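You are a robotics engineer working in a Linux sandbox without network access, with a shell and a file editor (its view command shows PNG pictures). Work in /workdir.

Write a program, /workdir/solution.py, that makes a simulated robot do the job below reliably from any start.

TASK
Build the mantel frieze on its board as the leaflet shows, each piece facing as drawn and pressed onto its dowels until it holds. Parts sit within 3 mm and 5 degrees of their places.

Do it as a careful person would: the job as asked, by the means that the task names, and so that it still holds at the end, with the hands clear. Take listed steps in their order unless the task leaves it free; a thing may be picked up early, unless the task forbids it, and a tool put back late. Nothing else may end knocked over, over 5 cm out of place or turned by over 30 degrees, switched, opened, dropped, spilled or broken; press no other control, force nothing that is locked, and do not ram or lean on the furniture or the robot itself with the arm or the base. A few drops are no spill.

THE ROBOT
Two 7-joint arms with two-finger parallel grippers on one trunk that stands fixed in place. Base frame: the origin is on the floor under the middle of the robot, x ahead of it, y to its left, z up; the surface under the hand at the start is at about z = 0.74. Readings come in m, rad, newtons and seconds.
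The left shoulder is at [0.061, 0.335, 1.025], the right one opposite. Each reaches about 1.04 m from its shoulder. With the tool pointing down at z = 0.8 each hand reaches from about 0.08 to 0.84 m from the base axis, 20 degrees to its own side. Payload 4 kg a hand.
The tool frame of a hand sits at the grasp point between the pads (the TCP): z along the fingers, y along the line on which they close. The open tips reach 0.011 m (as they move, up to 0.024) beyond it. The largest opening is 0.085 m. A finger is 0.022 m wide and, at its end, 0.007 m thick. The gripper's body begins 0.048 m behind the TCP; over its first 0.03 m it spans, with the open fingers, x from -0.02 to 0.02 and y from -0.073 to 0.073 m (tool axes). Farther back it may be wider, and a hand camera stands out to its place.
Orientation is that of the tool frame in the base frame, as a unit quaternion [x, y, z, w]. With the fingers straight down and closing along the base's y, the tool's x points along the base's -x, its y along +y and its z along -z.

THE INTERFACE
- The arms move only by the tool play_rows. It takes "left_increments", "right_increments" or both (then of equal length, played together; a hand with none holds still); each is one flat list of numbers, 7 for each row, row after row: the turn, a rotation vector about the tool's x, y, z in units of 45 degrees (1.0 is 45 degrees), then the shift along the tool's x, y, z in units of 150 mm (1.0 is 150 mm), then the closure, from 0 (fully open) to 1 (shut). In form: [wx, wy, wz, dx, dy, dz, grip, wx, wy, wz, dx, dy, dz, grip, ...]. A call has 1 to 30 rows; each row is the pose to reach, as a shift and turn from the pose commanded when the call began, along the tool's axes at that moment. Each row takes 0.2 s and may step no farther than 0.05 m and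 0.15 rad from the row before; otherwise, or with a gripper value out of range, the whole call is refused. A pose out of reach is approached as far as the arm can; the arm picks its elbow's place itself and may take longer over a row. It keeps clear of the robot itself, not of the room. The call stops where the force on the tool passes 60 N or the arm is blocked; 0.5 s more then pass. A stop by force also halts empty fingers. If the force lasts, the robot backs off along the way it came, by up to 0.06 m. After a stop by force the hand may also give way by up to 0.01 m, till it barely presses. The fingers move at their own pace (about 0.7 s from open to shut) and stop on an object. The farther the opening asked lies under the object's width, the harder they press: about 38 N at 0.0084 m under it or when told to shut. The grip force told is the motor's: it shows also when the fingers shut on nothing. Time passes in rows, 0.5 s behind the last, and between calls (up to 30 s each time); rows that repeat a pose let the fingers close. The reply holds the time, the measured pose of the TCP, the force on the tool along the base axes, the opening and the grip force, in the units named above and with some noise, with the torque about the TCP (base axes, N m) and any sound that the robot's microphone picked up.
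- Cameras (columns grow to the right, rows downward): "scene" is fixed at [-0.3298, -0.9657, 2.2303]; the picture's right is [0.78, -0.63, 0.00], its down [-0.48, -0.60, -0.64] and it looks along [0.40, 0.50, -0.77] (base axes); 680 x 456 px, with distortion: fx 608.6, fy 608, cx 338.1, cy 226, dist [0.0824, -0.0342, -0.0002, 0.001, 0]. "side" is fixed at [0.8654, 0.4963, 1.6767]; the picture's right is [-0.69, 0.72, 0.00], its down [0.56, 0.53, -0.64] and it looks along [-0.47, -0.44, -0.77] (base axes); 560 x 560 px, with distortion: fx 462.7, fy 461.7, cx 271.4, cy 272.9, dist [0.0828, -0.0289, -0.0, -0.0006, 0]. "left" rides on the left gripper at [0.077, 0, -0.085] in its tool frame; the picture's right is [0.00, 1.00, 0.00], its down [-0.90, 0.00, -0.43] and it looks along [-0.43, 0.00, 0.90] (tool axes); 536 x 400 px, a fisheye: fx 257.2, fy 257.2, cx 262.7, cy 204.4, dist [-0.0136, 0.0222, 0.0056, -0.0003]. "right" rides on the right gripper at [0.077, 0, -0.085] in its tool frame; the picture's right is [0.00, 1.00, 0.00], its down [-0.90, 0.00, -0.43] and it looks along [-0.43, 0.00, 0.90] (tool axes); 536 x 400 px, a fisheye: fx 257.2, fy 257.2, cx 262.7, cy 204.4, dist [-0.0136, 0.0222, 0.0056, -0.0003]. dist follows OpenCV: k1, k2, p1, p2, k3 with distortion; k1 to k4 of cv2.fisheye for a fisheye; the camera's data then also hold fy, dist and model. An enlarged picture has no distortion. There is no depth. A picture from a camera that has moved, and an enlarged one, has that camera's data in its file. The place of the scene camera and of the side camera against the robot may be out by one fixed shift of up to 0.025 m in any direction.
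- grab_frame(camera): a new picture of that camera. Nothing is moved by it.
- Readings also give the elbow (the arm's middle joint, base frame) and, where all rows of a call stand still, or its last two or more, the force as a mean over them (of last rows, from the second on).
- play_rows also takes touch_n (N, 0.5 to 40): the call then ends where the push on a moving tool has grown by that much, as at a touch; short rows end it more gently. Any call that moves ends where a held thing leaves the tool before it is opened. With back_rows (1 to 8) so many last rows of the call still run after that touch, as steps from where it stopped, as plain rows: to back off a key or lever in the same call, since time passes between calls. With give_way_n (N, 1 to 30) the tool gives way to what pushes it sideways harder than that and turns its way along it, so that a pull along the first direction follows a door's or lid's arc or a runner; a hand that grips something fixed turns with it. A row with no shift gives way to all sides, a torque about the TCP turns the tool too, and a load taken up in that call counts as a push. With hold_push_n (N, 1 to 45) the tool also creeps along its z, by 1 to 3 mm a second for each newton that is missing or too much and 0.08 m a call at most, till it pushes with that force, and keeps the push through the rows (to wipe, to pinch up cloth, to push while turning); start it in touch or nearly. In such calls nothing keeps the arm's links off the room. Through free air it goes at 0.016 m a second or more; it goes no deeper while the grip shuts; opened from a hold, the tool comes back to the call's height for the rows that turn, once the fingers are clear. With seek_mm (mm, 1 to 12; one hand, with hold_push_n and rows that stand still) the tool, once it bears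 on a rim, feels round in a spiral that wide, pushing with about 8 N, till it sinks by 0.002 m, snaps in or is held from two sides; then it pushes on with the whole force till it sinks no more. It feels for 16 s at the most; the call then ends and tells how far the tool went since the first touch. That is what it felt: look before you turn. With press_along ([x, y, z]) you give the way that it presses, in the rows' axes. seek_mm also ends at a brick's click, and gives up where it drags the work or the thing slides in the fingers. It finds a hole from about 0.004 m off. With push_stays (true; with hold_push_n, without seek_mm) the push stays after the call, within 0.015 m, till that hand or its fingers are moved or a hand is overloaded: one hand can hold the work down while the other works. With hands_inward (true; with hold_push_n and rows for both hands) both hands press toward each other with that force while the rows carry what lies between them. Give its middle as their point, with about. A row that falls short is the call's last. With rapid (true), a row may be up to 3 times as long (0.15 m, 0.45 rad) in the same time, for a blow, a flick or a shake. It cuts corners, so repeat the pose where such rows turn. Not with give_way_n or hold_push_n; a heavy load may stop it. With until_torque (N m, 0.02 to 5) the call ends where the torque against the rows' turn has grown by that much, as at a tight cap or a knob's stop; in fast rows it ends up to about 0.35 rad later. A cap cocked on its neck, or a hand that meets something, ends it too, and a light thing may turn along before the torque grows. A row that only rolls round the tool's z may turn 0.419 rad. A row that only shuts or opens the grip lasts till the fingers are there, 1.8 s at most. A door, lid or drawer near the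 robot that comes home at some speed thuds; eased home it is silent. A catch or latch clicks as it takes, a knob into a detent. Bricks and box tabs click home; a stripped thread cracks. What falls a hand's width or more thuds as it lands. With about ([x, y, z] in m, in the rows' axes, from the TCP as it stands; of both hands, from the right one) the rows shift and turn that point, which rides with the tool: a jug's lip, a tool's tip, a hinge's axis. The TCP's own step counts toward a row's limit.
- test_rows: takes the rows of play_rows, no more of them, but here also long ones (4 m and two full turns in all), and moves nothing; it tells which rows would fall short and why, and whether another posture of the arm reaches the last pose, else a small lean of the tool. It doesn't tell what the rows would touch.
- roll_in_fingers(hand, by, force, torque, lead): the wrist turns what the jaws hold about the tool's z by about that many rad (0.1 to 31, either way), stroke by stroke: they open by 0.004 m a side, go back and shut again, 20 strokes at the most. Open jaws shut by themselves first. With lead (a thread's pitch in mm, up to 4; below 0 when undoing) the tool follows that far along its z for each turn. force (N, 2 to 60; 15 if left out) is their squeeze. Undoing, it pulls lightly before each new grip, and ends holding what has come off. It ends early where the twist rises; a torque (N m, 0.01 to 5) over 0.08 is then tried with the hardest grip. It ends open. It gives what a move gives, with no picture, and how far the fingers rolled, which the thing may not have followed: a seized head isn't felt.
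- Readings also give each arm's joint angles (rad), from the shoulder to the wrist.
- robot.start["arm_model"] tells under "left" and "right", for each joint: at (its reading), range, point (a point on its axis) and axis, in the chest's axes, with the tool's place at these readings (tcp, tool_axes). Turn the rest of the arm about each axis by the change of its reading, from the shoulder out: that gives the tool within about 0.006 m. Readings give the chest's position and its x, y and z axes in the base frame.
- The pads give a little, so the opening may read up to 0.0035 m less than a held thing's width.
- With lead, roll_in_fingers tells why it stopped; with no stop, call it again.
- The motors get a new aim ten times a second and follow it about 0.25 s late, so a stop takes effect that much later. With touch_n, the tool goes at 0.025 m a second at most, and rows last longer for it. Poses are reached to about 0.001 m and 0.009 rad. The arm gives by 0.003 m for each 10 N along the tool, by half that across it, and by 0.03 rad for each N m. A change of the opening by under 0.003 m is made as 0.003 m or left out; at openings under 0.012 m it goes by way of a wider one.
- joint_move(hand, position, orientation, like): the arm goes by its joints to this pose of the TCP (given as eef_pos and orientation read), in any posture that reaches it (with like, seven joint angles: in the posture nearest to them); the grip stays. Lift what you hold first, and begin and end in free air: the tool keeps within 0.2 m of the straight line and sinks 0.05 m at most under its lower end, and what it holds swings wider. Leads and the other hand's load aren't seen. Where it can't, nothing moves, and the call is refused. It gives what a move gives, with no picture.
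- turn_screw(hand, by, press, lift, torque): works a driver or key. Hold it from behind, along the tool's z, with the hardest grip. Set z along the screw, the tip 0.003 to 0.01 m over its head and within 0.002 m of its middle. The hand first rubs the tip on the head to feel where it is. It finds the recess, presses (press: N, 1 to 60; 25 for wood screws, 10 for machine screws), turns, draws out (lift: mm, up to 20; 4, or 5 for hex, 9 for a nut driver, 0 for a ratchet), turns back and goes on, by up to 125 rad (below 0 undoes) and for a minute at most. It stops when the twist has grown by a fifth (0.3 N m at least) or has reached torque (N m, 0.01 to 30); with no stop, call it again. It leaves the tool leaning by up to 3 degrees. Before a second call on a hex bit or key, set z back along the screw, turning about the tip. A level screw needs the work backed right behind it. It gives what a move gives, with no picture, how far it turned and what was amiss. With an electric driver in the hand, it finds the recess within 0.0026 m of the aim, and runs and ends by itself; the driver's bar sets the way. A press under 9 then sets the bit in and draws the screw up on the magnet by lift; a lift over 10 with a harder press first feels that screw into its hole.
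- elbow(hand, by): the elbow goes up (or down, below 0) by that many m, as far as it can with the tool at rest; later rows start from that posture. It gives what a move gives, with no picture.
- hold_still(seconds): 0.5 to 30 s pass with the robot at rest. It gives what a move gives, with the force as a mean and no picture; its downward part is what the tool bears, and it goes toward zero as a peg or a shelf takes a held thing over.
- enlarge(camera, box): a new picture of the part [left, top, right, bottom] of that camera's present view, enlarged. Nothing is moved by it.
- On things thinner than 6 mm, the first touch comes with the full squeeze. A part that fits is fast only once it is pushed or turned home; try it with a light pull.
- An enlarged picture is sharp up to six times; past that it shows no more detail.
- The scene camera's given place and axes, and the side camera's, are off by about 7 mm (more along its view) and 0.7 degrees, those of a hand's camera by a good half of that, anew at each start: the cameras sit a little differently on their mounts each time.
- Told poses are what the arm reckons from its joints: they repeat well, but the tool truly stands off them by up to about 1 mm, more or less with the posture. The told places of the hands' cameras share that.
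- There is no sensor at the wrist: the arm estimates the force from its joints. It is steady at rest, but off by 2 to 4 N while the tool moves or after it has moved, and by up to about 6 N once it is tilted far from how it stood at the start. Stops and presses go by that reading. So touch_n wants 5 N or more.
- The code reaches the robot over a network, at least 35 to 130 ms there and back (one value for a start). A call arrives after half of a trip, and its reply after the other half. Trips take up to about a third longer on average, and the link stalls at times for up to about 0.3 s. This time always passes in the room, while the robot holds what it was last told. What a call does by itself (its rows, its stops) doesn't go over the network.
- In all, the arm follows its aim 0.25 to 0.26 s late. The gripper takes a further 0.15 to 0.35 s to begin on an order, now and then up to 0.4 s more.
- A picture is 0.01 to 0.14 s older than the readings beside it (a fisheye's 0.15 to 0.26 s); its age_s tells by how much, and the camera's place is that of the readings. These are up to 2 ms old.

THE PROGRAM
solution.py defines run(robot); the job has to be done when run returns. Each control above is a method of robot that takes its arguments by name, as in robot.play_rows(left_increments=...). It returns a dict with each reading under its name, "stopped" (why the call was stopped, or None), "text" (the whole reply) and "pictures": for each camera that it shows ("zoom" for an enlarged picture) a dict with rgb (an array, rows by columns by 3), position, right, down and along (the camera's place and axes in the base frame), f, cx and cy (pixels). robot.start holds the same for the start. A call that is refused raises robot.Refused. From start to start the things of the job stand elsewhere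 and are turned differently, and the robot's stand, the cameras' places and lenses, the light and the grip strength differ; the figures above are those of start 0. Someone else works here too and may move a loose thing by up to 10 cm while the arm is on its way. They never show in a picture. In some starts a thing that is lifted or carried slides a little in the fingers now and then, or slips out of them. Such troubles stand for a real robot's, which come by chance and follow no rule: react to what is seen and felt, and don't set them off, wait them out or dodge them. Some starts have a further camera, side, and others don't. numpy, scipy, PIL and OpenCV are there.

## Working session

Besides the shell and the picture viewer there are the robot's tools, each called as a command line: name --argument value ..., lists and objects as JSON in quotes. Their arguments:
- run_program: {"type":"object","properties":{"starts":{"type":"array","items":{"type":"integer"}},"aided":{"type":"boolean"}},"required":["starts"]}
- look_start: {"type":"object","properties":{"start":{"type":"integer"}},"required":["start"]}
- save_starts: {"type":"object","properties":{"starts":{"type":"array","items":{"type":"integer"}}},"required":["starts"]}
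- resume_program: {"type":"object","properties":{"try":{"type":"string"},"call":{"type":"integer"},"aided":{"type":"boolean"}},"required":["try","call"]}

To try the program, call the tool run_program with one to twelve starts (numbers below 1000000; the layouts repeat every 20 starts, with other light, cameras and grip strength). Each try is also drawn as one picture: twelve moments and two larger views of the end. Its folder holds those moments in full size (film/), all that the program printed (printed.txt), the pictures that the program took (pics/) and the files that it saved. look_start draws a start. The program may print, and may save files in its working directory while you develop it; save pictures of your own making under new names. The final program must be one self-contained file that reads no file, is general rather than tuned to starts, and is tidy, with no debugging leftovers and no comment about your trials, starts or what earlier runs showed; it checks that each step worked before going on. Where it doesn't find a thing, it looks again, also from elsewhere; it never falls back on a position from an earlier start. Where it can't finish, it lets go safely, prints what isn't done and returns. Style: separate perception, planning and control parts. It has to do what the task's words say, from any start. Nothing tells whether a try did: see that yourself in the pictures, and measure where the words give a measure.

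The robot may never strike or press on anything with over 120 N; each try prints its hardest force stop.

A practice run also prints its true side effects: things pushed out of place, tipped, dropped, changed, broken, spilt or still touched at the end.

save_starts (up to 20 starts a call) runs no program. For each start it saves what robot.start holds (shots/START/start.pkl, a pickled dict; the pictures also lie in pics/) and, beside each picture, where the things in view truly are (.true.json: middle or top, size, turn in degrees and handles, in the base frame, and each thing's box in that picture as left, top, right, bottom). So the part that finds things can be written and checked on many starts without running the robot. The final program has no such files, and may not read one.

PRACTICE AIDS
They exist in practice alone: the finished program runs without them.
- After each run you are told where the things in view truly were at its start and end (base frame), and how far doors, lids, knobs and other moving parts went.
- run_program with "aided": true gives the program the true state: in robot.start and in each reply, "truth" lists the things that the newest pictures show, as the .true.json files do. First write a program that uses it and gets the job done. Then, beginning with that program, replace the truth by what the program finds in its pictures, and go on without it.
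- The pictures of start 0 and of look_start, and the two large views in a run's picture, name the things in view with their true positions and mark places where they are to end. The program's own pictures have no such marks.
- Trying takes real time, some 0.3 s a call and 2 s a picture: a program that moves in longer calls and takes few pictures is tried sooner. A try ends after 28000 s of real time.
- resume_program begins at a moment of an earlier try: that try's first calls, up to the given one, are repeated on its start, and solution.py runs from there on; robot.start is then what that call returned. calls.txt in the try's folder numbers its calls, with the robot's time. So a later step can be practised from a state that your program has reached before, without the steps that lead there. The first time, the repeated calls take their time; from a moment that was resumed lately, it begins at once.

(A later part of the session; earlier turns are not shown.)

```bash
cd /workdir; cat src/00_head.py src/10_geometry.py src/20_parts.py src/25_scene.py
```

```text
"""Builds the mantel frieze on its board.

The hand cameras survey the table and are calibrated on the board's dowels.  Then, in the
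leaflet's order, each piece is identified from close by, picked up (by way of a new grip or the
other hand if need be), sighted over its dowels, slid onto them and pressed until it snaps home.
After a setback the hands are emptied, the piece is looked for, and the work goes on.

Parts: geometry; the kit and the scene; perception; planning; control; the job.
"""

import itertools

import cv2
import numpy as np
from numpy.lib.stride_tricks import sliding_window_view
from scipy.optimize import least_squares
from scipy.spatial import ConvexHull
from scipy.spatial.transform import Rotation


# ======================================================================================
# Geometry: poses are 4 x 4 matrices, lengths are in metres
# ======================================================================================

MM = 0.001
DEG = np.pi / 180
EX, EY, EZ = np.eye(3)


def pose(rotation=np.eye(3), position=(0, 0, 0)):
    out = np.eye(4)
    out[:3, :3], out[:3, 3] = rotation, position
    return out


def shift(x=0.0, y=0.0, z=0.0):
    return pose(position=(x, y, z))


def turn(axis, angle):
    return pose(cv2.Rodrigues(np.asarray(axis, float) * angle)[0])


def inverse(a):
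    return pose(a[:3, :3].T, -a[:3, :3].T @ a[:3, 3])


def apply(a, points):
    return np.asarray(points) @ a[:3, :3].T + a[:3, 3]


def unit(v):
    return v / (np.linalg.norm(v, axis=-1, keepdims=True) + 1e-12)


def rotation_vector(a):
    return Rotation.from_matrix(a[:3, :3]).as_rotvec()


def from_twist(twist):
    """Pose from a shift (first three) and a rotation vector (last three)."""
    return pose(cv2.Rodrigues(np.asarray(twist[3:], float))[0], twist[:3])


def to_twist(a):
    return np.r_[a[:3, 3], rotation_vector(a)]


def heading(a):
    """Turn of a frame's x axis about the vertical."""
    return np.arctan2(a[1, 0], a[0, 0])


def wrap(angle):
    return (angle + np.pi) % (2 * np.pi) - np.pi


def turn_between(start, poses):
    return np.arccos(np.clip(((poses[..., :3, :3] * start[:3, :3]).sum((-1, -2)) - 1) / 2, -1, 1))


def tipped_onto(down):
    """The least turn that makes this direction point down."""
    down = unit(np.asarray(down, float))
    axis = np.cross(down, -EZ)
    return turn(unit(axis) if np.linalg.norm(axis) > 1e-6 else EY, np.arccos(-down[2]))


class Convex:
    """Convex solid given by its corner points."""

    def __init__(self, corners):
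        hull = ConvexHull(corners)
        self.corners, planes = hull.points[hull.vertices], hull.equations
        self.planes = planes[np.unique(planes.round(5) + 0.0, axis=0, return_index=True)[1]]

    def distance(self, points):
        """Lower bound of the distance to the solid, negative inside."""
        return (points @ self.planes[:, :3].T + self.planes[:, 3]).max(-1)

    def hides(self, eye, points, margin=0.0):
        """Which points cannot be seen from the eye; the solid is grown by the margin."""
        at_eye = self.planes[:, :3] @ eye + self.planes[:, 3] - margin
        rate = (points - eye) @ self.planes[:, :3].T
        rate[np.abs(rate) < 1e-12] = 1e-12
        crossing = -at_eye / rate
        enter = np.where(rate < 0, crossing, 0.0).max(1)
        leave = np.where(rate > 0, crossing, 1.0).min(1)
        return enter < leave


def box_corners(low, high):
    return np.array(list(itertools.product(*zip(low, high))), float)


class Boxes:
    """Oriented boxes, each given by a frame and its (low, high) corners in that frame."""

    def __init__(self, groups):
        frames = np.array([frame for frame, bounds in groups for _ in bounds])
        bounds = np.concatenate([np.reshape(bounds, (-1, 2, 3)) for _, bounds in groups])
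        self.axes, self.halves = frames[:, :3, :3], (bounds[:, 1] - bounds[:, 0]) / 2
        self.middles = frames[:, :3, 3] + np.einsum("nij,nj->ni", self.axes, bounds.mean(1))

    def lowest(self, frames):
        """Height of the lowest corner, with the boxes carried by each of these frames."""
        up = frames[:, 2, :3]
        depths = (np.abs(np.einsum("fi,nij->fnj", up, self.axes)) * self.halves).sum(2)
        return frames[:, 2, 3] + (up @ self.middles.T - depths).min(1)

    def gaps(self, frames, others, limit):
        """Clearance (up to the limit) from the other boxes, with these carried by each frame."""
        middles = np.einsum("fij,nj->fni", frames[:, :3, :3], self.middles) + frames[:, None, :3, 3]
        radii = np.linalg.norm(self.halves, axis=1) + limit
        out = np.full(len(frames), float(limit))
        for middle, axes, half in zip(others.middles, others.axes, others.halves):
            local = (middles - middle) @ axes
            f, n = np.nonzero(np.square(np.maximum(np.abs(local) - half, 0)).sum(2) < radii ** 2)
            own = np.swapaxes(axes.T @ frames[f, :3, :3] @ self.axes[n], 1, 2)
            crossed = np.cross(own[:, :, None], np.eye(3)).reshape(-1, 9, 3)
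            lines = np.concatenate([np.broadcast_to(np.eye(3), own.shape), own, unit(crossed)], 1)
            apart = (np.abs(np.einsum("pli,pi->pl", lines, local[f, n])) - np.abs(lines) @ half
                     - (np.abs(lines @ np.swapaxes(own, 1, 2)) * self.halves[n, None]).sum(2))
            apart[np.square(lines).sum(2) < 0.5] = -1
            np.minimum.at(out, f, apart.max(1))
        return out


class Shape:
    """Rigid body made of convex solids, with points sampled along the edges a camera can see."""

    SPACING = 1.2 * MM
    CREASE = 24 * DEG

    def __init__(self):
        self.solids = []
        self.corners = np.zeros((0, 3))
        self.edges = np.zeros((0, 13))      # point, direction, two face normals, is a crease

    def add_edge(self, a, b, normal1, normal2, crease=None, spacing=SPACING):
        count = max(1, int(round(np.linalg.norm(b - a) / spacing)))
        along = (np.arange(count)[:, None] + 0.5) / count
        if crease is None:
            crease = normal1 @ normal2 < np.cos(self.CREASE)
        rest = np.tile(np.r_[unit(b - a), normal1, normal2, crease], (count, 1))
        self.edges = np.vstack([self.edges, np.c_[a + along * (b - a), rest]])

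    def add_loft(self, rings, caps=(True, True), solid=True, spacing=SPACING):
        """Surface through rings of points that run anticlockwise about the first-to-last axis."""
        rings = np.asarray(rings, float)
        following = np.roll(rings, -1, 1)
        faces = unit(np.cross(following[:-1] - rings[1:], following[1:] - rings[:-1]))
        axis = unit(np.cross(rings[0], following[0]).sum(0))
        levels, count = rings.shape[:2]
        for k, i in itertools.product(range(levels), range(count)):
            if k < levels - 1:
                self.add_edge(rings[k, i], rings[k + 1, i], faces[k, i - 1], faces[k, i], None, spacing)
            if (k > 0 or caps[0]) and (k < levels - 1 or caps[1]):
                below = faces[k - 1, i] if k > 0 else -axis
                above = faces[k, i] if k < levels - 1 else axis
                self.add_edge(rings[k, i], following[k, i], below, above, None, spacing)
        self.corners = np.vstack([self.corners, *rings])
        if solid:
            self.solids.append(Convex(np.vstack(rings)))

    def thinned(self, point, radius, count):
        """A copy with only about so many edge points, all near a point that becomes its origin."""
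        shape = Shape()
        shape.solids = [Convex(solid.corners - point) for solid in self.solids]
        edges = self.edges[np.linalg.norm(self.edges[:, :3] - point, axis=1) < radius]
        shape.edges = edges[::max(1, (edges[:, 12] > 0).sum() // count)] - np.r_[point, np.zeros(10)]
        return shape

    def visible_edges(self, eye):
        """Edge points and directions seen from the eye (all in the shape's own frame)."""
        points = self.edges[:, :3]
        sight = eye - points
        front1 = (sight * self.edges[:, 6:9]).sum(1) > 0
        front2 = (sight * self.edges[:, 9:12]).sum(1) > 0
        edges = self.edges[(front1 != front2) | (front1 & (self.edges[:, 12] > 0))]
        for solid in self.solids:
            edges = edges[~solid.hides(eye, edges[:, :3], -0.1 * MM)]
        return edges[:, :3], edges[:, 3:6]


def circle(radius, count=24):
    angles = np.arange(count) * 2 * np.pi / count
    return radius * np.c_[np.cos(angles), np.sin(angles)]


def ring(outline, axis, level):
    """A plane outline (mm) as points in space, at the given level (mm) along axis 0, 1 or 2."""
    points = np.c_[np.full(len(outline), level), np.asarray(outline, float)]
    return np.roll(points, axis, 1) * MM


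# ======================================================================================
# The kit and the leaflet (sizes in mm).  The board's frame lies in the middle of its face,
# x toward the cornice, y along the frieze, z up.  A piece's frame lies in its underside,
# between its dowel holes, and is parallel to the board's when the piece is in its place.
# ======================================================================================

BOARD_HALF = np.array([89.0, 215.0])
BOARD_THICKNESS = 18.0
FENCE_WIDTH = 14.0          # the board lies loose between four fences
FENCE_LEVEL = -4.0
DOWEL_HEIGHT = 8.1
HOME_HEIGHT = 0.4           # of the underside of a piece that is pressed home
THICK_DOWEL, THIN_DOWEL = 3.8, 2.85
LEAFLET_WIDTH = 425.0
COLUMNS = (180.0, 60.0, -60.0, -180.0)


def rectangle(half_a, half_b, middle=0.0):
    return np.array([(-1, -1), (1, -1), (1, 1), (-1, 1)]) * (half_a, half_b) + (middle, 0)


def add_bevelled_bar(shape, half_x, height, bevel, middle=0.0):
    outline = rectangle(half_x, 24, middle)
    top = rectangle(half_x - bevel, 24 - bevel, middle)
    shape.add_loft([ring(outline, 2, 0), ring(outline, 2, height - bevel), ring(top, 2, height)])


def grooved_block_shape():
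    shape, outline = Shape(), [(-24, 0), (24, 0)]
    for y in (16, 0, -16):
        ridge = [(y + 8, 10.5), (y + 4, 14), (y - 4, 14)]
        outline += ridge
        section = [(y - 8, 0), (y + 8, 0), *ridge, (y - 8, 10.5)]
        shape.solids.append(Convex(np.vstack([ring(section, 0, -35), ring(section, 0, 24)])))
    outline.append((-24, 10.5))
    shape.add_loft([ring(outline, 0, -35), ring(outline, 0, 24)], caps=(True, False), solid=False)
    add_bevelled_bar(shape, 5.5, 17, 0.5, middle=29.5)
    x, y, z = shape.edges[:, :3].T / MM
    shape.edges = shape.edges[(np.abs(x - 24) > 0.01) | (z > 10.5)]     # the cap has no seam
    return shape


def rosette_shape():
    shape = Shape()
    section = [(21, 0), (21, 10.4), (19.5, 13), (17.5, 13), (15.5, 10), (12.5, 10), (10.8, 12.5),
               (9, 12.5), (7, 10.3), (5, 13.3)]
    rings = [ring(circle(radius, 32), 2, z) for radius, z in section]
    shape.add_loft(rings, solid=False)
    shape.solids.append(Convex(np.vstack([rings[0], ring(circle(21, 32), 2, 10)])))
    shoulder = np.abs(shape.edges[:, 2] - 10.4 * MM) < 0.01 * MM
    shape.edges[shoulder, 12] = 0       # rounded: it only shows in outline
    return shape


def toothed_strip_shape():
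    shape = Shape()
    add_bevelled_bar(shape, 6.5, 16, 0.7)
    for y in np.arange(-20, 21, 8):
        shape.add_loft([ring(circle(3.55, 16) + (y, 11.5), 0, -16.5),
                        ring(circle(2.2, 16) + (y, 11.5), 0, -6.5)], caps=(True, False))
    return shape


def tall_block_shape():
    shape = Shape()
    outline = [(-24, 0), (24, 0), (24, 31), (21, 34), (-21, 34), (-24, 31)]
    shape.add_loft([ring(outline, 0, -7), ring(outline, 0, 7)])
    return shape


def strip_shape(top):
    """A long strip, from the (x, z) points of its upper side in order of rising x."""
    shape, length = Shape(), BOARD_HALF[1]
    outline = [(0, top[0][0])] + [(z, x) for x, z in top] + [(0, top[-1][0])]
    shape.add_loft([ring(outline, 1, -length), ring(outline, 1, length)], solid=False)
    for (x0, z0), (x1, z1) in zip(top, top[1:]):
        if x1 > x0:
            section = [(0, x0), (0, x1), (z0, x0), (z1, x1)]
            shape.solids.append(Convex(np.vstack([ring(section, 1, -length), ring(section, 1, length)])))
    return shape


class Kind:
    """One kind of piece: its shape, its dowel holes, and the places it takes on the board."""

    def __init__(self, name, shape, boxes, downs, pinches, crown, holes, dowel, row, columns,
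                 turns=1, away=0, is_dark=False):
        self.name, self.shape, self.dowel, self.is_dark = name, shape, dowel, is_dark
        self.pinches = pinches                          # axes to close the fingers on, with costs
        self.crown = np.array(crown) * MM               # where to press it home
        self.boxes = np.array(boxes, float) * MM        # (low, high) corners; the first is gripped
        self.low, self.high = self.boxes[:, 0].min(0), self.boxes[:, 1].max(0)
        self.middle = (self.low + self.high) / 2
        self.hull = Convex(shape.corners)
        self.holes = np.array(holes, float)
        self.slots = [shift(row * MM, y * MM, HOME_HEIGHT * MM) for y in columns]
        self.symmetries = [turn(EZ, 2 * np.pi * k / turns) for k in range(turns)]
        self.away = away        # along x, the side that is clear of neighbours when it goes on
        self.is_long = self.high[1] > 0.1
        self.rests = [self.resting_on(down) for down in downs]      # upright comes first
        self.all_rests = [rest @ symmetry for rest in self.rests for symmetry in self.symmetries]
        for hole in self.holes:
            rim = ring(circle(dowel + 0.3, 16) + hole, 2, 0)
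            for a, b in zip(rim, np.roll(rim, -1, 0)):
                shape.add_edge(a, b, -EZ, -EZ, True)

    def resting_on(self, down):
        """The piece's pose with this direction down and its middle over the origin of a level top."""
        tipped = tipped_onto(down)
        return shift(*-apply(tipped, self.middle)[:2], -apply(tipped, self.hull.corners)[:, 2].min()) @ tipped

    def cover(self, place):
        """About the area of table that it covers in this pose."""
        return 0.8 * ConvexHull(apply(place, self.hull.corners)[:, :2]).volume

    def nearest_rest(self, place):
        return max(self.all_rests, key=lambda rest: rest[2, :3] @ place[2, :3])

    def settled(self, place, height):
        """The pose nearest to this one in which the piece rests on a level top at that height."""
        rest = self.nearest_rest(place)
        return shift(*apply(place, self.middle)[:2], height) @ turn(EZ, heading(place @ inverse(rest))) @ rest


QUARTER_ROUND = [(4 - 12 * np.cos(a), 14 + 12 * np.sin(a)) for a in np.arange(7) * 15 * DEG]
CORNICE_TOP = [(-15, 38), (-3, 38), (-3, 40), (0, 40), (2, 43), (9, 47), (11, 52), (15, 52)]

GROOVED = Kind("grooved block", grooved_block_shape(),
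               boxes=[((-35, -24, 0), (35, 24, 11)), ((-35, -24, 0), (35, 24, 14)),
                      ((24, -24, 0), (35, 24, 17))],
               downs=[-EZ, (-0.05, 0, 1), EY, -EY], pinches={1: 0, 0: 0.3, 2: 1.5}, crown=(0, 0, 14),
               holes=[(-18, 0), (18, 0)], dowel=THICK_DOWEL, row=-7.7, columns=COLUMNS)
ROSETTE = Kind("rosette", rosette_shape(),
               boxes=[((-21, -7, 0), (21, 7, 10.5)), ((-19.5, -19.5, 0), (19.5, 19.5, 13.3))],
               downs=[-EZ, EZ], pinches={0: 0, 2: 1.5}, crown=(0, 0, 13.3),
               holes=[(0, 0)], dowel=THICK_DOWEL, row=-7.7, columns=(120, 0, -120), turns=12,
               is_dark=True)
BAND = Kind("dark band", strip_shape([(-7, 21), (-6, 22), (6, 22), (7, 21)]),
            boxes=[((-7, -215, 0), (7, 215, 22))],
            downs=[-EZ, EX, EZ], pinches={0: 0, 2: 0.5}, crown=(0, 0, 22),
            holes=[(0, -120), (0, 120)], dowel=THIN_DOWEL, row=-50.3, columns=(0,), turns=2, away=-1,
            is_dark=True)
TOOTHED = Kind("toothed strip", toothed_strip_shape(),
               boxes=[((-6.5, -24, 0), (6.5, 24, 16)), ((-16.5, -24, 8), (0, 24, 15))],
               downs=[-EZ, EZ, EX, EY, -EY], pinches={1: 0, 0: 1.5, 2: 1}, crown=(0, 0, 16),
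               holes=[(0, -14), (0, 14)], dowel=THIN_DOWEL, row=-64.4, columns=COLUMNS, away=-1)
MOULDING = Kind("rounded moulding", strip_shape(QUARTER_ROUND + [(8, 26)]),
                boxes=[((-8, -215, 0), (8, 215, 17.5)), ((-6.5, -215, 0), (8, 215, 22)),
                       ((-3, -215, 0), (8, 215, 26))],
                downs=[-EZ, EX, -EX], pinches={0: 0, 2: 1.5}, crown=(4.5, 0, 26),
                holes=[(0, -150), (0, 150)], dowel=THIN_DOWEL, row=36.0, columns=(0,), away=1)
TALL = Kind("tall block", tall_block_shape(),
            boxes=[((-7, -24, 0), (7, 24, 31)), ((-7, -22, 0), (7, 22, 34))],
            downs=[-EZ, EX, EZ, EY], pinches={1: 0, 0: 0.3, 2: 0.3}, crown=(0, 0, 34),
            holes=[(0, -14), (0, 14)], dowel=THIN_DOWEL, row=51.6, columns=COLUMNS, turns=2, away=1)
CORNICE = Kind("cornice", strip_shape(CORNICE_TOP),
               boxes=[((-15, -215, 0), (15, 215, 38)), ((-3, -215, 0), (15, 215, 46)),
                      ((8, -215, 0), (15, 215, 52))],
               downs=[-EZ, EX, -EX, (-14, 0, 26)], pinches={0: 0, 2: 3}, crown=(13, 0, 52),
               holes=[(0, -120), (0, 120)], dowel=THICK_DOWEL, row=74.2, columns=(0,), away=1)

LEAFLET_ORDER = (GROOVED, ROSETTE, BAND, TOOTHED, MOULDING, TALL, CORNICE)
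DOWELS = np.array([(*(slot[:2, 3] / MM + hole), kind.dowel)
                   for kind in LEAFLET_ORDER for slot in kind.slots for hole in kind.holes])


def board_outline():
    shape, corners = Shape(), ring(rectangle(*BOARD_HALF), 2, 0)
    for a, b in zip(corners, np.roll(corners, -1, 0)):
        shape.add_edge(a, b, EZ, unit(np.cross(b - a, EZ)), spacing=2.5 * MM)
    return shape


BOARD_OUTLINE = board_outline()
BOARD_BOX = np.array([(*-BOARD_HALF, -BOARD_THICKNESS), (*BOARD_HALF, 0)]) * MM
FENCE_BOXES = [BOARD_BOX + np.array([(-x, -y, 0), (x, y, FENCE_LEVEL)]) * MM
               for x, y in np.eye(2) * FENCE_WIDTH]


# The robot's trunk in the base frame, and the hand in its tool frame.

TRUNK_BOX = np.array([(-0.2, -0.42, 0.0), (0.13, 0.42, 1.6)])
MAX_OPENING = 0.0853


def finger_reach(opening):
    """How far the fingertips stand beyond the TCP: they swing on links as they close."""
    return np.sqrt(0.0575 ** 2 - (opening / 2 - 0.0055) ** 2) - 0.033


def hand_boxes(opening, slack=0.0):
    """(low, high) corners of boxes round the hand; the slack is room for the fingers to open by."""
    inner, outer, tip = opening / 2, (opening + slack) / 2, finger_reach(opening)
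    fingers = [((-half_width, near, tip - back), (half_width, far, tip - front))
               for thickness, front, back, half_width in ((0.0072, 0, 0.007, 0.011),
                                                          (0.0145, 0.007, 0.038, 0.011),
                                                          (0.0400, 0.038, 0.073, 0.019))
               for near, far in ((inner, outer + thickness), (-outer - thickness, -inner))]
    return np.array(fingers + [((-0.020, -0.073, -0.110), (0.020, 0.073, -0.048)),      # links
                               ((-0.040, -0.042, -0.250), (0.040, 0.042, -0.105)),      # body
                               ((-0.057, -0.018, -0.130), (-0.035, 0.018, -0.087)),     # plug
                               ((0.040, -0.015, -0.130), (0.100, 0.015, -0.090)),       # camera
                               ((0.035, -0.049, -0.182), (0.088, 0.049, -0.146)),       # bracket
                               ((-0.052, -0.052, -0.360), (0.052, 0.052, -0.250))])     # wrist


# ======================================================================================
# The scene: what is believed to be where
# ======================================================================================

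class Piece:
    """One piece of the kit; its score tells how well the pictures bore it out."""

    def __init__(self, kind, place, score=0.0):
        self.kind, self.pose, self.score = kind, place, score
        self.slot = None        # its place on the board, once it sits there
        self.holds = False      # pressed home
        self.inspected = False  # identified from close by
        self.askew = False      # it has fallen, and does not rest flat on the table

    @property
    def middle(self):
        return apply(self.pose, self.kind.middle)

    def distance_to(self, point):
        return self.kind.hull.distance(apply(inverse(self.pose), point))

    def outline_points(self):
        return apply(self.pose, self.kind.shape.edges[::25, :3])

    def blockers(self, margin=0.5 * MM):
        return [(self.pose, self.kind.hull, margin)]


class Scene:
    """The table, the board, the leaflet's stand and the pieces, in the base frame."""

    def __init__(self):
        self.table_height = 0.74
        self.table_outline = None
        self.board = None
        self.stand = []         # (frame, box) round the leaflet's stand, if it was seen
        self.pieces = []
        self.blocked = []       # (frame, boxes) where a load has met something unknown
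        self.is_stale = False   # something has moved, and it is not known where to

    @property
    def loose(self):
        return [piece for piece in self.pieces if piece.slot is None]

    @property
    def placed(self):
        return [piece for piece in self.pieces if piece.slot is not None]

    def free_slots(self, kind):
        return [slot for slot in kind.slots if not any(piece.slot is slot for piece in self.pieces)]

    def wanted(self, is_long):
        """The kinds of strip, or of small piece, that are not yet all on the board."""
        return [kind for kind in LEAFLET_ORDER if kind.is_long == is_long and self.free_slots(kind)]

    def surplus(self, kind):
        return sum(piece.kind is kind for piece in self.pieces) - len(kind.slots)

    def forget(self, pieces):
        self.pieces = [piece for piece in self.pieces if piece not in pieces]

    def set_board(self, board):
        self.board = board
        for piece in self.placed:
            piece.pose = board @ piece.slot

    def inside_table(self, points):
        """How far these points lie inside the table's edge."""
        corners = self.table_outline
        sides = unit(np.roll(corners, -1, 0) - corners)
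        inward = np.c_[-sides[:, 1], sides[:, 0]]
        return (np.asarray(points)[..., :2] @ inward.T - (corners * inward).sum(1)).min(-1)

    def obstacles(self, without=None, further=()):
        """Boxes round everything that stands on the table."""
        groups = [(np.eye(4), [TRUNK_BOX]), *self.stand, *self.blocked, *further]
        if self.board is not None:
            dowels = [((x - r, y - r, 0), (x + r, y + r, DOWEL_HEIGHT)) for x, y, r in DOWELS]
            groups.append((self.board, [BOARD_BOX, *FENCE_BOXES, *np.array(dowels) * MM]))
        groups += [(piece.pose, piece.kind.boxes) for piece in self.pieces if piece is not without]
        return Boxes(groups)

    def stand_blockers(self):
        return [(frame, Convex(box_corners(*box)), 2 * MM) for frame, boxes in self.stand for box in boxes]

    def fixed_blockers(self):
        board = [(self.board, Convex(box_corners(*box)), 2 * MM) for box in (BOARD_BOX, *FENCE_BOXES)]
        return board + self.stand_blockers() + self.blockers(self.placed, 2 * MM)

    @staticmethod
    def blockers(pieces, margin=0.5 * MM):
        return [blocker for piece in pieces for blocker in piece.blockers(margin)]

    def near(self, piece, distance):
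        """The other pieces that come within about this distance of it."""
        return [other for other in self.pieces if other is not piece
                and min(piece.distance_to(other.middle), other.distance_to(piece.middle)) < distance]
```

```bash
cd /workdir; cat src/30_fit.py src/32_board.py src/34_calibrate.py
```

```text
# ======================================================================================
# Perception, part 1: pictures, and fitting a shape's edges to them
# ======================================================================================

def told_camera_pose(picture):
    axes = np.column_stack([picture["right"], picture["down"], picture["along"]])
    return pose(Rotation.from_matrix(axes).as_matrix(), picture["position"])


class View:
    """An enlarged (pinhole) picture, with the camera's pose and the solids that may block it."""

    BURNT_OUT = 248     # what is brighter than this has lost its colour, and is taken for pale wood

    def __init__(self, picture, camera=None, blockers=()):
        self.rgb = picture["rgb"]
        self.f = float(picture["f"])
        self.centre = np.array([picture["cx"], picture["cy"]], float)
        self.size = np.array(self.rgb.shape[1::-1])
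        self.camera = told_camera_pose(picture) if camera is None else camera
        self.blockers = list(blockers)      # (pose, Convex, margin)
        self.smooth = cv2.GaussianBlur(self.rgb.astype(np.float32), (0, 0), 0.8)
        red, blue = self.smooth[..., 0], self.smooth[..., 2]
        self.warmth = np.where(red > self.BURNT_OUT, np.float32(0.4), np.log((red + 8) / (blue + 8)))

    @property
    def eye(self):
        return self.camera[:3, 3]

    def project(self, points):
        local = apply(inverse(self.camera), points)
        return self.f * local[..., :2] / np.maximum(local[..., 2:], 1e-4) + self.centre

    def shows(self, points, border=3, blockers=()):
        pixels = self.project(points)
        seen = ((pixels > border) & (pixels < self.size - 1 - border)).all(1)
        for place, solid, margin in itertools.chain(self.blockers, blockers):
            back = inverse(place)
            seen[seen] = ~solid.hides(apply(back, self.eye), apply(back, points[seen]), margin)
        return seen

    def sample(self, pixels, image=None):
        pixels = pixels.astype(np.float32)
        return cv2.remap(self.smooth if image is None else image, pixels[..., 0], pixels[..., 1],
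                         cv2.INTER_LINEAR, borderMode=cv2.BORDER_REPLICATE)


class EdgeMatches:
    """For each visible edge point of a shape, the nearest clear edge in one picture."""

    def __init__(self, view, shape, place, reach, blockers=(), limit=700):
        self.view = view
        points, directions = shape.visible_edges(apply(inverse(place), view.eye))
        seen = np.flatnonzero(view.shows(apply(place, points), reach + 3, blockers))
        self.length = len(seen) * Shape.SPACING
        if len(seen) > limit:
            seen = seen[np.linspace(0, len(seen) - 1, limit).astype(int)]
        self.points = points[seen]
        pixels = view.project(apply(place, self.points))
        along = view.project(apply(place, self.points + directions[seen] * 0.1 * MM)) - pixels
        along = unit(along)
        self.normals = np.c_[-along[:, 1], along[:, 0]]
        self.offsets, self.weights = np.zeros((2, len(seen)))
        if len(seen):
            self._search(pixels, along, reach)
        self.targets = (pixels * self.normals).sum(1) + self.offsets

    def _search(self, pixels, along, reach):
        steps = np.arange(-reach - 2, reach + 3.0)
        lines = pixels[:, None] + steps[:, None] * self.normals[:, None]
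        profile = sum(self.view.sample(lines + k * along[:, None]) for k in (-2, 0, 2)) / 3
        slope = np.linalg.norm(profile[:, 2:] - profile[:, :-2], axis=2)
        contrast = slope / (np.linalg.norm(profile[:, 1:-1], axis=2) + 60)
        before, here, after = slope[:, :-2], slope[:, 1:-1], slope[:, 2:]
        strength = np.minimum(contrast[:, 1:-1], 0.2) * ((here >= before) & (here > after))
        nearness = np.exp(-0.5 * (steps[2:-2] / (0.6 * reach)) ** 2)
        best = (np.sqrt(strength) * nearness * (strength > 0.02)).argmax(1)
        at = np.arange(len(best)), best
        bend = np.minimum(before[at] - 2 * here[at] + after[at], -1e-6)
        self.offsets = steps[2:-2][best] + np.clip(0.5 * (before[at] - after[at]) / bend, -0.5, 0.5)
        self.weights = np.clip((strength[at] - 0.02) / 0.06, 0, 1)

    def linearise(self, place):
        """Pixel errors, and their derivatives by a twist in the shape's own frame."""
        relative = inverse(self.view.camera) @ place
        local = apply(relative, self.points)
        flat = local[:, :2] / local[:, 2:]
        errors = ((self.view.f * flat + self.view.centre) * self.normals).sum(1) - self.targets
        slope = np.c_[self.normals, -(self.normals * flat).sum(1)] * self.view.f / local[:, 2:]
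        slope = slope @ relative[:3, :3]
        return errors, np.c_[slope, np.cross(self.points, slope)]


class Fit:
    """Pose fitted to pictures from a first guess.

    match(pose, reach) gives the matches for one round. The spread holds the standard
    deviations of the guess, as a twist in the frame 'about' (its own frame by default)."""

    PIXEL_NOISE = 1.5

    def __init__(self, match, guess, spread, reaches, about=None):
        self.pose = guess.copy()
        frame = np.eye(4) if about is None else inverse(about) @ guess
        lever = np.cross(frame[:3, 3], frame[:3, :3].T).T
        adjoint = np.block([[frame[:3, :3], lever], [np.zeros((3, 3)), frame[:3, :3]]])
        scaled = adjoint / np.asarray(spread, float)[:, None]
        prior = scaled.T @ scaled
        for reach in reaches:
            self.matches = match(self.pose, reach)
            weights = np.concatenate([m.weights for m in self.matches])
            for scale in (0.6 * reach, 0.35 * reach, 0.25 * reach):
                errors, slopes = map(np.concatenate,
                                     zip(*[m.linearise(self.pose) for m in self.matches]))
                trust = weights / (1 + (errors / scale) ** 2) ** 2 / self.PIXEL_NOISE ** 2
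                self.information = slopes.T @ (slopes * trust[:, None])
                pull = slopes.T @ (trust * errors) + prior @ to_twist(inverse(guess) @ self.pose)
                self.pose = self.pose @ from_twist(-np.linalg.solve(self.information + prior, pull))
        self.covariance = np.linalg.inv(self.information + prior)
        self.agreement = np.minimum(weights, 1) * np.exp(-0.5 * errors ** 2)
        self.support = self.agreement.sum() / max(len(errors), 1)

    @property
    def evidence(self):
        """Length of the edges that were found, less a share of all that should have shown."""
        return (self.support - 0.18) * np.mean([m.length for m in self.matches])


def fit_shape(views, shape, guess, spread, reaches=(14, 8, 5, 3, 3), about=None, blockers=(), limit=700):
    def match(place, reach):
        return [EdgeMatches(view, shape, place, reach, blockers, limit) for view in views]
    return Fit(match, guess, spread, reaches, about)


# ======================================================================================
# Perception, part 2: the board by its dowels, and the cameras' true places on the hands
# ======================================================================================

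class DowelMatches:
    """Where the board's dowels show in one picture, found by matching a drawing of each."""

    GRID = 0.3          # mm a pixel, in a patch of the picture laid onto the board's face
    SHADES = np.array([-0.6, 0.39, 0.17, -0.27])    # side, chamfer, top, shade round the foot

    def __init__(self, view, board, reach, blockers=()):
        self.view = view
        eye = apply(inverse(board), view.eye) / MM
        grey = view.rgb.astype(np.float32).mean(2)
        points, targets, weights = [], [], []
        for x, y, radius in DOWELS:
            outline = np.vstack([ring(circle(radius + 1.5, 6) + (x, y), 2, z) for z in (0, DOWEL_HEIGHT)])
            if not view.shows(apply(board, outline), 8, blockers).all():
                continue
            offset, score = self._locate(grey, board, np.array([x, y]), radius, eye, reach)
            if score > 0.55:
                foot = np.array([x, y, 0]) * MM
                points.append(foot)
                targets.append(view.project(apply(board, foot + np.r_[offset, 0] * MM)))
                weights.append(min(1.0, (score - 0.5) / 0.3))
        self.points = np.repeat(np.reshape(points, (-1, 3)), 2, 0)
        self.normals = np.tile(np.eye(2), (len(points), 1))
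        self.targets = np.ravel(targets)
        self.weights = np.repeat(weights, 2) * 30.0     # a dowel is worth many edge points

    linearise = EdgeMatches.linearise

    @staticmethod
    def _layers(grid, eye, radius):
        """Cover of a dowel's side, chamfer and top, and its shade, as seen against the board."""
        def discs(levels, radii):
            growth = eye[2] / (eye[2] - np.asarray(levels))
            middles = -eye[:2] * (growth[:, None] - 1)
            gaps = np.hypot(grid[..., :1] - middles[:, 0], grid[..., 1:] - middles[:, 1])
            return (gaps - radii * growth).min(-1)

        shoulder, tip = DOWEL_HEIGHT - 0.63 * radius, 0.52 * radius
        chamfer = discs(np.linspace(shoulder, DOWEL_HEIGHT, 4), np.linspace(radius, tip, 4))
        whole = np.minimum(discs(np.linspace(0, shoulder, 6), radius), chamfer)
        covers = [0.5 - 0.5 * np.tanh(gap / 0.45) for gap in (whole, chamfer, discs([DOWEL_HEIGHT], tip))]
        shade = np.exp(-np.maximum(discs([0], radius), 0) / 1.5) * (1 - covers[0])
        return np.stack(covers + [shade], -1)

    def _locate(self, grey, board, place, radius, eye, reach):
        eye = eye - np.r_[place, 0]
        tip = -eye[:2] * DOWEL_HEIGHT / (eye[2] - DOWEL_HEIGHT)
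        half = np.ceil((np.abs(tip) / 2 + radius + 1.5) / self.GRID).astype(int)
        extra = int(reach / self.GRID) + 1

        def grid(border):
            axes = [np.arange(-n - border, n + border + 1) * self.GRID for n in half]
            return np.stack(np.meshgrid(*axes), -1) + tip / 2

        def patch(points):
            flat = np.concatenate([points + place, np.zeros_like(points[..., :1])], -1) * MM
            return self.view.sample(self.view.project(apply(board, flat)), grey)

        inner = grid(0)
        layers = self._layers(inner, eye, radius)
        drawing = (layers @ self.SHADES).astype(np.float32)
        scores = cv2.matchTemplate(patch(grid(extra)), drawing, cv2.TM_CCOEFF_NORMED)
        offset = (np.array(cv2.minMaxLoc(scores)[3]) - extra) * self.GRID
        basis = np.c_[layers.reshape(-1, 4), np.ones(drawing.size), inner.reshape(-1, 2)]
        for _ in range(3):
            seen = patch(inner + offset).ravel()
            shades = np.linalg.lstsq(basis, seen, rcond=None)[0]
            slopes = np.stack(np.gradient(layers @ shades[:4], self.GRID)[::-1], -1).reshape(-1, 2)
            step = np.linalg.lstsq(np.c_[basis, slopes], seen, rcond=None)[0][-2:]
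            offset = offset - np.clip(step, -0.4, 0.4)
        flat = seen - basis[:, 4:] @ shades[4:]
        return offset, np.corrcoef(flat, drawing.ravel())[0, 1]


def fit_board(view, guess):
    """Fit the bare board to one view, from a rough guess."""
    def match(place, reach):
        found = [DowelMatches(view, place, 0.4 * reach)]
        if reach < 10:
            found.append(EdgeMatches(view, BOARD_OUTLINE, place, reach))
        return found

    return Fit(match, guess, [0.006, 0.006, 0.005, 0.01, 0.01, 0.02], (24, 12, 5, 3))


def solve_mount(views, fits, mount, board):
    """The camera's true pose on the hand, and the board's, from the board as fitted in each view."""
    arm_scatter = np.diag(np.repeat([0.25 * MM, 0.001], 3) ** 2)
    sightings = [(view.tool, inverse(view.camera) @ fit.pose,
                  np.linalg.cholesky(np.linalg.inv(fit.covariance + arm_scatter)).T)
                 for view, fit in zip(views, fits)]

    def misses(change):
        camera, place = mount @ from_twist(change[:6]), board @ from_twist(change[6:])
        priors = [change[:3] / (6 * MM), change[3:6] / 0.02, rotation_vector(place)[:2] / 0.002]
        return np.concatenate([weight @ to_twist(inverse(place) @ tool @ camera @ seen)
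                               for tool, seen, weight in sightings] + priors)

    change = least_squares(misses, np.zeros(12), x_scale=MM, loss="soft_l1", f_scale=2).x
    scatter = np.sqrt(np.mean(misses(change) ** 2))
    return mount @ from_twist(change[:6]), board @ from_twist(change[6:]), scatter
```

```bash
cd /workdir; cat src/36_survey.py; sed -n 1,290p src/70_job.py
```

```text
# ======================================================================================
# Perception, part 3: the table, the board and the leaflet's stand, from high up
# ======================================================================================

class Grid:
    """Square cells on a level plane; rows run along y and columns along x."""

    def __init__(self, low, high, cell, height):
        self.low, self.cell, self.height = np.asarray(low, float), cell, height
        x, y = np.meshgrid(*[np.arange(a, b, cell) for a, b in zip(low, high)])
        self.points = np.stack([x, y, np.full_like(x, height)], -1)
        self.shape = x.shape

    def position(self, cells):
        return self.low + self.cell * np.asarray(cells)

    def seen(self, view, blockers=()):
        return view.shows(self.points.reshape(-1, 3), 2, blockers).reshape(self.shape)

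    def lay(self, view, image):
        return view.sample(view.project(self.points), image)


def fill(mask, cells):
    """Mark the convex hull of these (column, row) points."""
    cv2.fillConvexPoly(mask, cv2.convexHull(np.round(cells * 16).astype(np.int32)), 1, shift=4)
    return mask


def grown(mask, cells):
    size = 2 * abs(cells) + 1
    change = cv2.dilate if cells > 0 else cv2.erode
    return change(mask.astype(np.uint8), cv2.getStructuringElement(cv2.MORPH_ELLIPSE, (size, size))) > 0


def largest_patch(mask):
    count, labels, stats, _ = cv2.connectedComponentsWithStats(mask.astype(np.uint8), connectivity=4)
    return labels == 1 + stats[1:, cv2.CC_STAT_AREA].argmax() if count > 1 else mask


def table_warmth(views):
    """Ratio of red to blue on the table, which is the bluest large thing in these pictures."""
    values = np.concatenate([view.warmth[::4, ::4].ravel() for view in views])
    return np.median(values[np.abs(values - np.percentile(values, 8)) < 0.1])


class Overview:
    """High pictures of the table, laid into one map.  Their warmth is zero on the table."""

    CELL = 4 * MM
    EXTENT = (0.1, -0.9), (1.15, 0.9)

    def __init__(self, views, height):
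        self.views, self.height = views, height
        self.grid = Grid(*self.EXTENT, self.CELL, height)
        bare = sum(self.grid.seen(view) & (self.grid.lay(view, view.warmth) < 0.11) for view in views)
        self.bare = grown(grown(bare > 0, -1), 1)

    @staticmethod
    def _pale(view, grid):
        green = view.smooth[..., 1]
        bright = min(1.3 * np.median(green[view.warmth < 0.11]), View.BURNT_OUT)
        return (grid.lay(view, green) > bright) & (grid.lay(view, view.warmth) > 0.25)

    def table_outline(self):
        table = self.bare & largest_patch(grown(self.bare, 6))
        corners = cv2.approxPolyDP(cv2.convexHull(cv2.findNonZero(table.astype(np.uint8))), 2, True)
        return self.grid.position(corners[:, 0])

    def _oblong(self, field, inner, outer, yaws):
        """Level pose at which a box covers the field's +1 and the rest of an outer box its -1."""
        half, best = 66, (0.5, None)
        field = np.pad(field.astype(np.float32), half)
        for yaw in yaws * DEG:
            inside, around = (fill(np.zeros((2 * half + 1,) * 2, np.uint8),
                                   apply(turn(EZ, yaw), box_corners(*box))[:, :2] / self.CELL + half)
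                              for box in (inner, outer))
            rim = around > inside
            pattern = (inside / inside.sum() - rim / rim.sum()).astype(np.float32) / 2
            _, score, _, at = cv2.minMaxLoc(cv2.matchTemplate(field, pattern, cv2.TM_CCORR))
            if score > best[0]:
                best = score, shift(*self.grid.position(at), self.height) @ turn(EZ, yaw)
        return best[1]

    def board(self):
        """The pale oblong of the board's size, give or take half a turn; None if there is none."""
        top = Grid(*self.EXTENT, self.CELL, self.height + BOARD_THICKNESS * MM)
        seen = np.array([top.seen(view) for view in self.views])
        pale = np.array([self._pale(view, top) for view in self.views])
        field = ((2 * pale - 1) * seen).sum(0) / np.maximum(seen.sum(0), 1)
        fenced = np.min(FENCE_BOXES, (0, 1)), np.max(FENCE_BOXES, (0, 1))
        guess = self._oblong(field, BOARD_BOX, fenced, np.arange(-90, 90, 2))
        if guess is None:
            return None
        return fit_shape(self.views, BOARD_OUTLINE, shift(z=BOARD_THICKNESS * MM) @ guess,
                         [0.01, 0.01, 0.005, 0.003, 0.003, 0.04], (8, 5, 3)).pose

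    def stand(self, board):
        """A box that leans back from the leaflet's bottom edge, as [(frame, [box])], or []."""
        table = fill(np.zeros(self.grid.shape, np.uint8), (self.table_outline() - self.grid.low) / self.CELL)
        behind = self.grid.points[..., 0] > board[0, 3] + BOARD_HALF[0] * MM
        half, rim = LEAFLET_WIDTH * MM / 2, 0.012
        edge = self._oblong(np.where(self.bare | ~behind, -1, 1) * table, ((0, -half, 0), (0.06, half, 0)),
                            ((-rim, -half - rim, 0), (0.06, half + rim, 0)), np.arange(-30, 31))
        box = np.array([(-0.008, -half - 0.005, 0), (0.30, half + 0.005, 0.33)])
        return [] if edge is None else [(edge @ turn(EY, 28 * DEG), [box])]


# ======================================================================================
# Control, part 2: moving about, and looking
# ======================================================================================

class Scout:
    """Moves the hands through free air, and uses their cameras to learn the scene."""

    SURVEY = ((0.40, 0.47, 0, -8), (0.40, 0.18, 0, -8),         # the camera's x and y; yaw, pitch
              (0.66, 0.10, 180, -12), (0.66, 0.50, 180, -12))
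    SURVEY_HEIGHT = 1.16
    WIDE = box_corners((-0.75, -1.0, 1), (0.75, 0.55, 1))        # in the camera's frame
    CALIBRATION = ((170, 0, 0.11), (80, -15, 0.13), (0, 0, 0.13),    # yaw, pitch; y on the board
                   (0, -25, 0.03), (0, 22, 0.05))
    SLANT = 1.1     # of the line of sight to a strip's end or side
    EASY_POSTURE = (-0.8, 0.4, 0.0, 1.9, 0.0, 1.1, 0.0)

    def __init__(self, body, scene, planner):
        self.body, self.scene, self.planner = body, scene, planner

    def go(self, arm, goal, tolerance=5 * MM):
        arrived = self.body.play(arm, self.planner.route(arm, goal) + [goal] * 2)
        miss = to_twist(inverse(goal) @ arm.pose)
        if not arrived or max(np.linalg.norm(miss[:3]), 0.1 * np.linalg.norm(miss[3:])) > tolerance:
            self.planner.failures.append((arm, goal))
            raise Setback(f"the {arm.name} hand did not get to its pose")

    def park(self, arm):
        if np.linalg.norm(arm.aim[:3, 3] - arm.home[:3, 3]) > 0.03:
            self.go(arm, arm.home, 0.03)

    def make_ready(self, arm):
        """Clear the other arm out of the way, and unwind this one if its shoulder has flipped."""
        if not self.body.other(arm).load:
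            self.park(self.body.other(arm))
        if not arm.load and (np.abs(arm.joints[[0, 2]]).max() > 2.2 or arm.joints[1] < -0.3):
            self.park(arm)
            self.body.change_posture(arm, self.EASY_POSTURE)

    def take_viewpoint(self, arms, target, distance, sight=-EZ, **wishes):
        """Bring the camera of the arm that suits best to look at the target; returns that arm."""
        for reach in distance * np.array([1, 1.4, 2]):
            choices = [(*self.planner.viewpoint(arm, target, reach, sight, **wishes), arm) for arm in arms]
            _, tool, arm = min(choices, key=lambda choice: choice[0])
            if tool is not None:
                self.make_ready(arm)
                self.go(arm, tool, 0.02)
                return arm
        raise Setback("there is no pose to look from")

    def look_at(self, target, distance, field, sight=-EZ, **wishes):
        """A picture of the field, which is a set of points round the target."""
        return self.body.look(self.take_viewpoint(self.body.arms, target, distance, sight, **wishes), field)

    def survey(self, nudge):
        """Wide pictures of the whole table, as {arm: views}."""
        views = {arm: [] for arm in self.body.arms}
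        for arm in self.body.arms:
            self.make_ready(arm)
            arm.opening = MAX_OPENING       # shut fingers would hide the middle of the picture
            for x, y, yaw, pitch in self.SURVEY:
                tool = hand_pose((0, 0, 0), yaw * DEG, pitch * DEG)
                tool[:3, 3] = np.add((x, y * arm.side, self.SURVEY_HEIGHT), nudge) - (tool @ arm.mount)[:3, 3]
                self.go(arm, arm.reach.pulled_in(tool), 0.03)
                views[arm].append(self.body.look_ahead(arm, self.WIDE, 4 * MM))
            change = table_warmth(views[arm])
            arm.table_warmth += change
            for view in views[arm]:
                view.warmth -= change
        return views

    def calibrate(self, arm):
        """Find how the camera truly sits on the hand, from pictures of the board's dowels."""
        views, fits = [], []
        for yaw, pitch, y in self.CALIBRATION:
            board = self.scene.board
            target = board[:3, 3] + EY * y * arm.side
            attitude = hand_pose((0, 0, 0), yaw * DEG * arm.side, pitch * DEG)
            self.take_viewpoint([arm], target, 0.21, attitude[:3, :3] @ CLEAR_SIGHT, attitude=attitude)
            view = self.body.look(arm, target + box_corners((-0.1, -0.1, 0), (0.1, 0.1, 0)))
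            ways = [board] if fits else [board, board @ turn(EZ, np.pi)]
            fit = max((fit_board(view, way) for way in ways), key=lambda fit: fit.matches[0].weights.sum())
            if len(fit.matches[0].points) >= 12:
                views.append(view)
                fits.append(fit)
                self.scene.board = fit.pose
        if len(fits) < 4:
            raise Setback("the board's dowels did not show")
        mount, board, scatter = solve_mount(views, fits, arm.mount, self.scene.board)
        if scatter > 2:
            raise Setback("the pictures of the board did not agree")
        arm.mount, arm.board = mount, board

    def take_bearings(self, nudge):
        """Learn the whole scene; the nudge shifts the survey's viewpoints."""
        scene, survey = self.scene, self.survey(nudge)
        views = [view for arm_views in survey.values() for view in arm_views]
        overview = Overview(views, scene.table_height)
        scene.board = overview.board()
        if scene.board is None:
            raise Setback("the board was not found")
        scene.stand = overview.stand(scene.board)
        if not scene.stand:
            raise Setback("the leaflet's stand was not found")
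        for arm in self.body.arms[::-1]:
            self.calibrate(arm)
            for view in survey[arm]:
                view.camera = view.tool @ arm.mount
        middle = np.mean([arm.board[:3, 3] for arm in self.body.arms], 0)
        scene.board = shift(*middle) @ turn(EZ, heading(arm.board))
        scene.table_height = middle[2] - BOARD_THICKNESS * MM
        overview = Overview(views, scene.table_height)
        scene.table_outline = overview.table_outline()
        scene.stand = overview.stand(scene.board) or scene.stand
        refresh(scene, views, scene.table_outline.min(0), scene.table_outline.max(0))

    def survey_again(self, nudge):
        scene, views = self.scene, [view for arm_views in self.survey(nudge).values() for view in arm_views]
        doubted = [piece for piece in scene.loose if scene.surplus(piece.kind) > 0]
        refresh(scene, views, scene.table_outline.min(0), scene.table_outline.max(0), doubted)
        scene.blocked, scene.is_stale = [], False

    def whole_view(self, piece, border=0.025):
        """A picture of the piece with a border round it, and the corners of that field."""
        corners = apply(piece.pose, box_corners(piece.kind.low - border, piece.kind.high + border))
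        if piece.kind.is_long:
            return self.look_at(piece.middle, 0.275 + border, corners, wide=piece.pose[:3, 1]), corners
        return self.look_at(piece.middle, 0.175 + border, corners), corners

    def easiest(self, spots):
        """Points, each with the level direction it faces, in order of how easy they are to look at."""
        def effort(spot):
            point, sight = spot[0], -EZ - self.SLANT * spot[1]
            return min(self.planner.viewpoint(arm, point, 0.19, sight)[0] for arm in self.body.arms)

        return sorted(spots, key=effort)

    def look_aslant(self, point, outward):
        field = point + box_corners((-0.035,) * 3, (0.035,) * 3)
        return self.look_at(point, 0.19, field, -EZ - self.SLANT * outward)

    def ends(self, strip):
        along = unit(strip.pose[:3, 1] * (1, 1, 0))
        return self.easiest([(strip.middle + way * strip.kind.high[1], way) for way in (along, -along)])

    def find_holes(self, band, view):
        """Learn which face of the band has the holes: from the view at hand, or else from its sides."""
        if read_holes(self.scene, view, band):
            return
        along, across = band.pose[:3, 1], unit(np.cross(EZ, band.pose[:3, 1]))
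        spots = [(band.middle + y * MM * along, way) for _, y in BAND.holes for way in (across, -across)]
        for spot in self.easiest(spots):
            if read_holes(self.scene, self.look_aslant(*spot), band):
                return

    def read_strip(self, strip, view):
        """Learn which strip this is, how it lies and which way it faces."""
        for end in self.ends(strip):
            if read_profile(self.scene, strip, self.look_aslant(*end), [view]) > 0.9:
                break
        if strip.kind is BAND:
            self.find_holes(strip, view)

    def inspect(self, piece):
        """Identify a piece on the table anew from close by; returns what is found in its stead."""
        scene, (view, corners) = self.scene, self.whole_view(piece)
        low, high = corners.min(0)[:2] - 0.03, corners.max(0)[:2] + 0.03
        found = refresh(scene, [view], low, high, [piece])
        found = [new for new in found if new.distance_to(piece.middle) < 0.01]
        for new in found:
            if new.kind.is_long:
                self.read_strip(new, view)
            new.inspected = True
        if any(scene.surplus(kind) < 0 for kind in scene.wanted(True)):
            refresh(scene, [view], low, high)       # two strips side by side may have been taken for one
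        return [new for new in found if new in scene.pieces]

    def look_round(self, point, radius, sights):
        """Pictures, along each of these lines of sight, of the table round this point."""
        point = np.r_[point[:2], self.scene.table_height + 0.012]
        field = point + box_corners((-radius, -radius, 0), (radius, radius, 0))
        return [self.look_at(point, 2 * radius, field, sight) for sight in sights]

    def seek(self, lost):
        """Look for a piece that has been moved, or has fallen, near where it was."""
        self.scene.forget([lost])
        if lost.kind.is_long:
            self.seek_strip(lost)
        else:
            views = self.look_round(lost.middle, 0.15, [(0, 0.35, -1), (0.35, 0, -1), (0, -0.35, -1)])
            search(self.scene, views, lost.kind, lost.middle, 0.15)

    def seek_strip(self, lost):
        """A strip that does not lie free on the table is made out from one of its ends."""
        scene, kind = self.scene, lost.kind
        lost.pose = kind.settled(lost.pose, scene.table_height)
        view, corners = self.whole_view(lost, 0.08)
        found = refresh(scene, [view], corners.min(0)[:2], corners.max(0)[:2])
        strips = [piece for piece in found if piece.kind.is_long]
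        if any(gap_round(scene, piece) > 5 * MM for piece in strips):
            return
        scene.forget(found)
        guesses = filter(None, [along_fresh_edge(scene, view, lost), (strips or [lost])[0]])
        for end, outward in (end for guess in guesses for end in self.ends(guess)):
            views = self.look_round(end, 0.11, [-EZ - ahead * outward + aside * np.cross(EZ, outward)
                                                for ahead, aside in ((0.3, 0.35), (0.8, 0), (0.3, -0.35))])
            piece = add_fallen(scene, views, kind, end, outward)
            if piece:
                break
        else:
            scene.pieces += strips
            return
        if piece.askew:
            views.append(self.whole_view(piece)[0])
            rough, piece.pose = piece.pose, fit_freely(scene, views, piece, 4 * MM, end).pose
            if not is_possible(scene, piece):
                piece.pose = rough
            if kind is BAND:
                self.find_holes(piece, views[-1])

    def search_further(self, kind):
        """Look for a piece that the scene lacks: each step of this generator looks somewhere else."""
        yield self.survey_again((0.03, 0, -0.02))
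        for x, y in ((0.04, 0), (-0.06, 0), (-0.16, 0)) if kind.is_long else ((0, 0.17), (0, 0), (0, -0.17)):
            yield self.seek(Piece(kind, self.scene.board @ shift(x, y)))
        yield self.survey_again((-0.03, 0.04, -0.04))

    def candidates(self, kind):
        """The likeliest loose pieces of this kind, or else those that may have been taken for another."""
        loose = sorted(self.scene.loose, key=lambda piece: -piece.score)
        return ([piece for piece in loose if piece.kind is kind][:len(self.scene.free_slots(kind))]
                or [piece for piece in loose if piece.kind.is_long == kind.is_long
                    and self.scene.surplus(piece.kind) > 0 and not piece.inspected and not piece.askew])

    def find(self, kind, near):
        """A loose piece of this kind that has just been seen from close by, or None."""
        searches = self.search_further(kind)
        for _ in range(30):
            if not self.candidates(kind) and not any(self.candidates(kind) for _ in searches):
                break
            piece = min(self.candidates(kind),
                        key=lambda piece: (not piece.askew, np.linalg.norm(piece.middle - near)))
            if piece.askew and piece.inspected:
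                piece.inspected = False     # whatever is done next may shift it
                return piece
            found = [] if piece.askew else self.inspect(piece)
            for new in found:
                if new.kind is kind:
                    return new
            if not found:
                self.seek(piece)
        return None

    def review(self):
        """Look the frieze over; returns the pieces that the pictures do not show in their places."""
        scene, views = self.scene, []
        for y, sight in ((0.14, (0.45, -0.5, -1)), (0, (-0.15, 0, -1)), (-0.14, (0.45, 0.5, -1))):
            target = apply(scene.board, (0, y, 0.02))
            field = target + box_corners((-0.1, -0.1, 0), (0.1, 0.1, 0))
            views.append(tied_to_board(scene, self.look_at(target, 0.22, field, sight), scene.board, target))
        return [piece for piece in scene.placed if not is_in_place(scene, views, piece)]


# ======================================================================================
# Control, part 3: handling one piece
# ======================================================================================

class Handler:
    """Picks a piece up, sets it down or onto its dowels, and presses it home."""

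    CLOSE = box_corners((-0.7, -0.65, 1), (0.7, 0.65, 1))        # in the camera's frame
    HOVER = 35 * MM
    OVER_DOWELS = (DOWEL_HEIGHT + 2.5) * MM
    SEATED = 3.5 * MM           # a piece that has dropped onto its dowels stands lower than this
    ASIDE = 2.5 * MM            # a piece comes down this much farther from its neighbours
    GIVE = 0.15 * MM            # by this much the hand gives way to each newton from the side
    PRESS_FORCE = 42.0

    def __init__(self, body, scene, planner, scout):
        self.body, self.scene, self.planner, self.scout = body, scene, planner, scout

    def over(self, tool):
        """The pose that the fingers come down from: above, and square to the line they close on."""
        return shift(*self.HOVER * unit(EZ - tool[2, 1] * tool[:3, 1])) @ tool

    def approach(self, arm, tool, width):
        self.scout.make_ready(arm)
        arm.opening = min(width + FINGER_SLACK, MAX_OPENING)
        self.scout.go(arm, self.over(tool))

    def grasp(self, arm, piece, tool, width):
```

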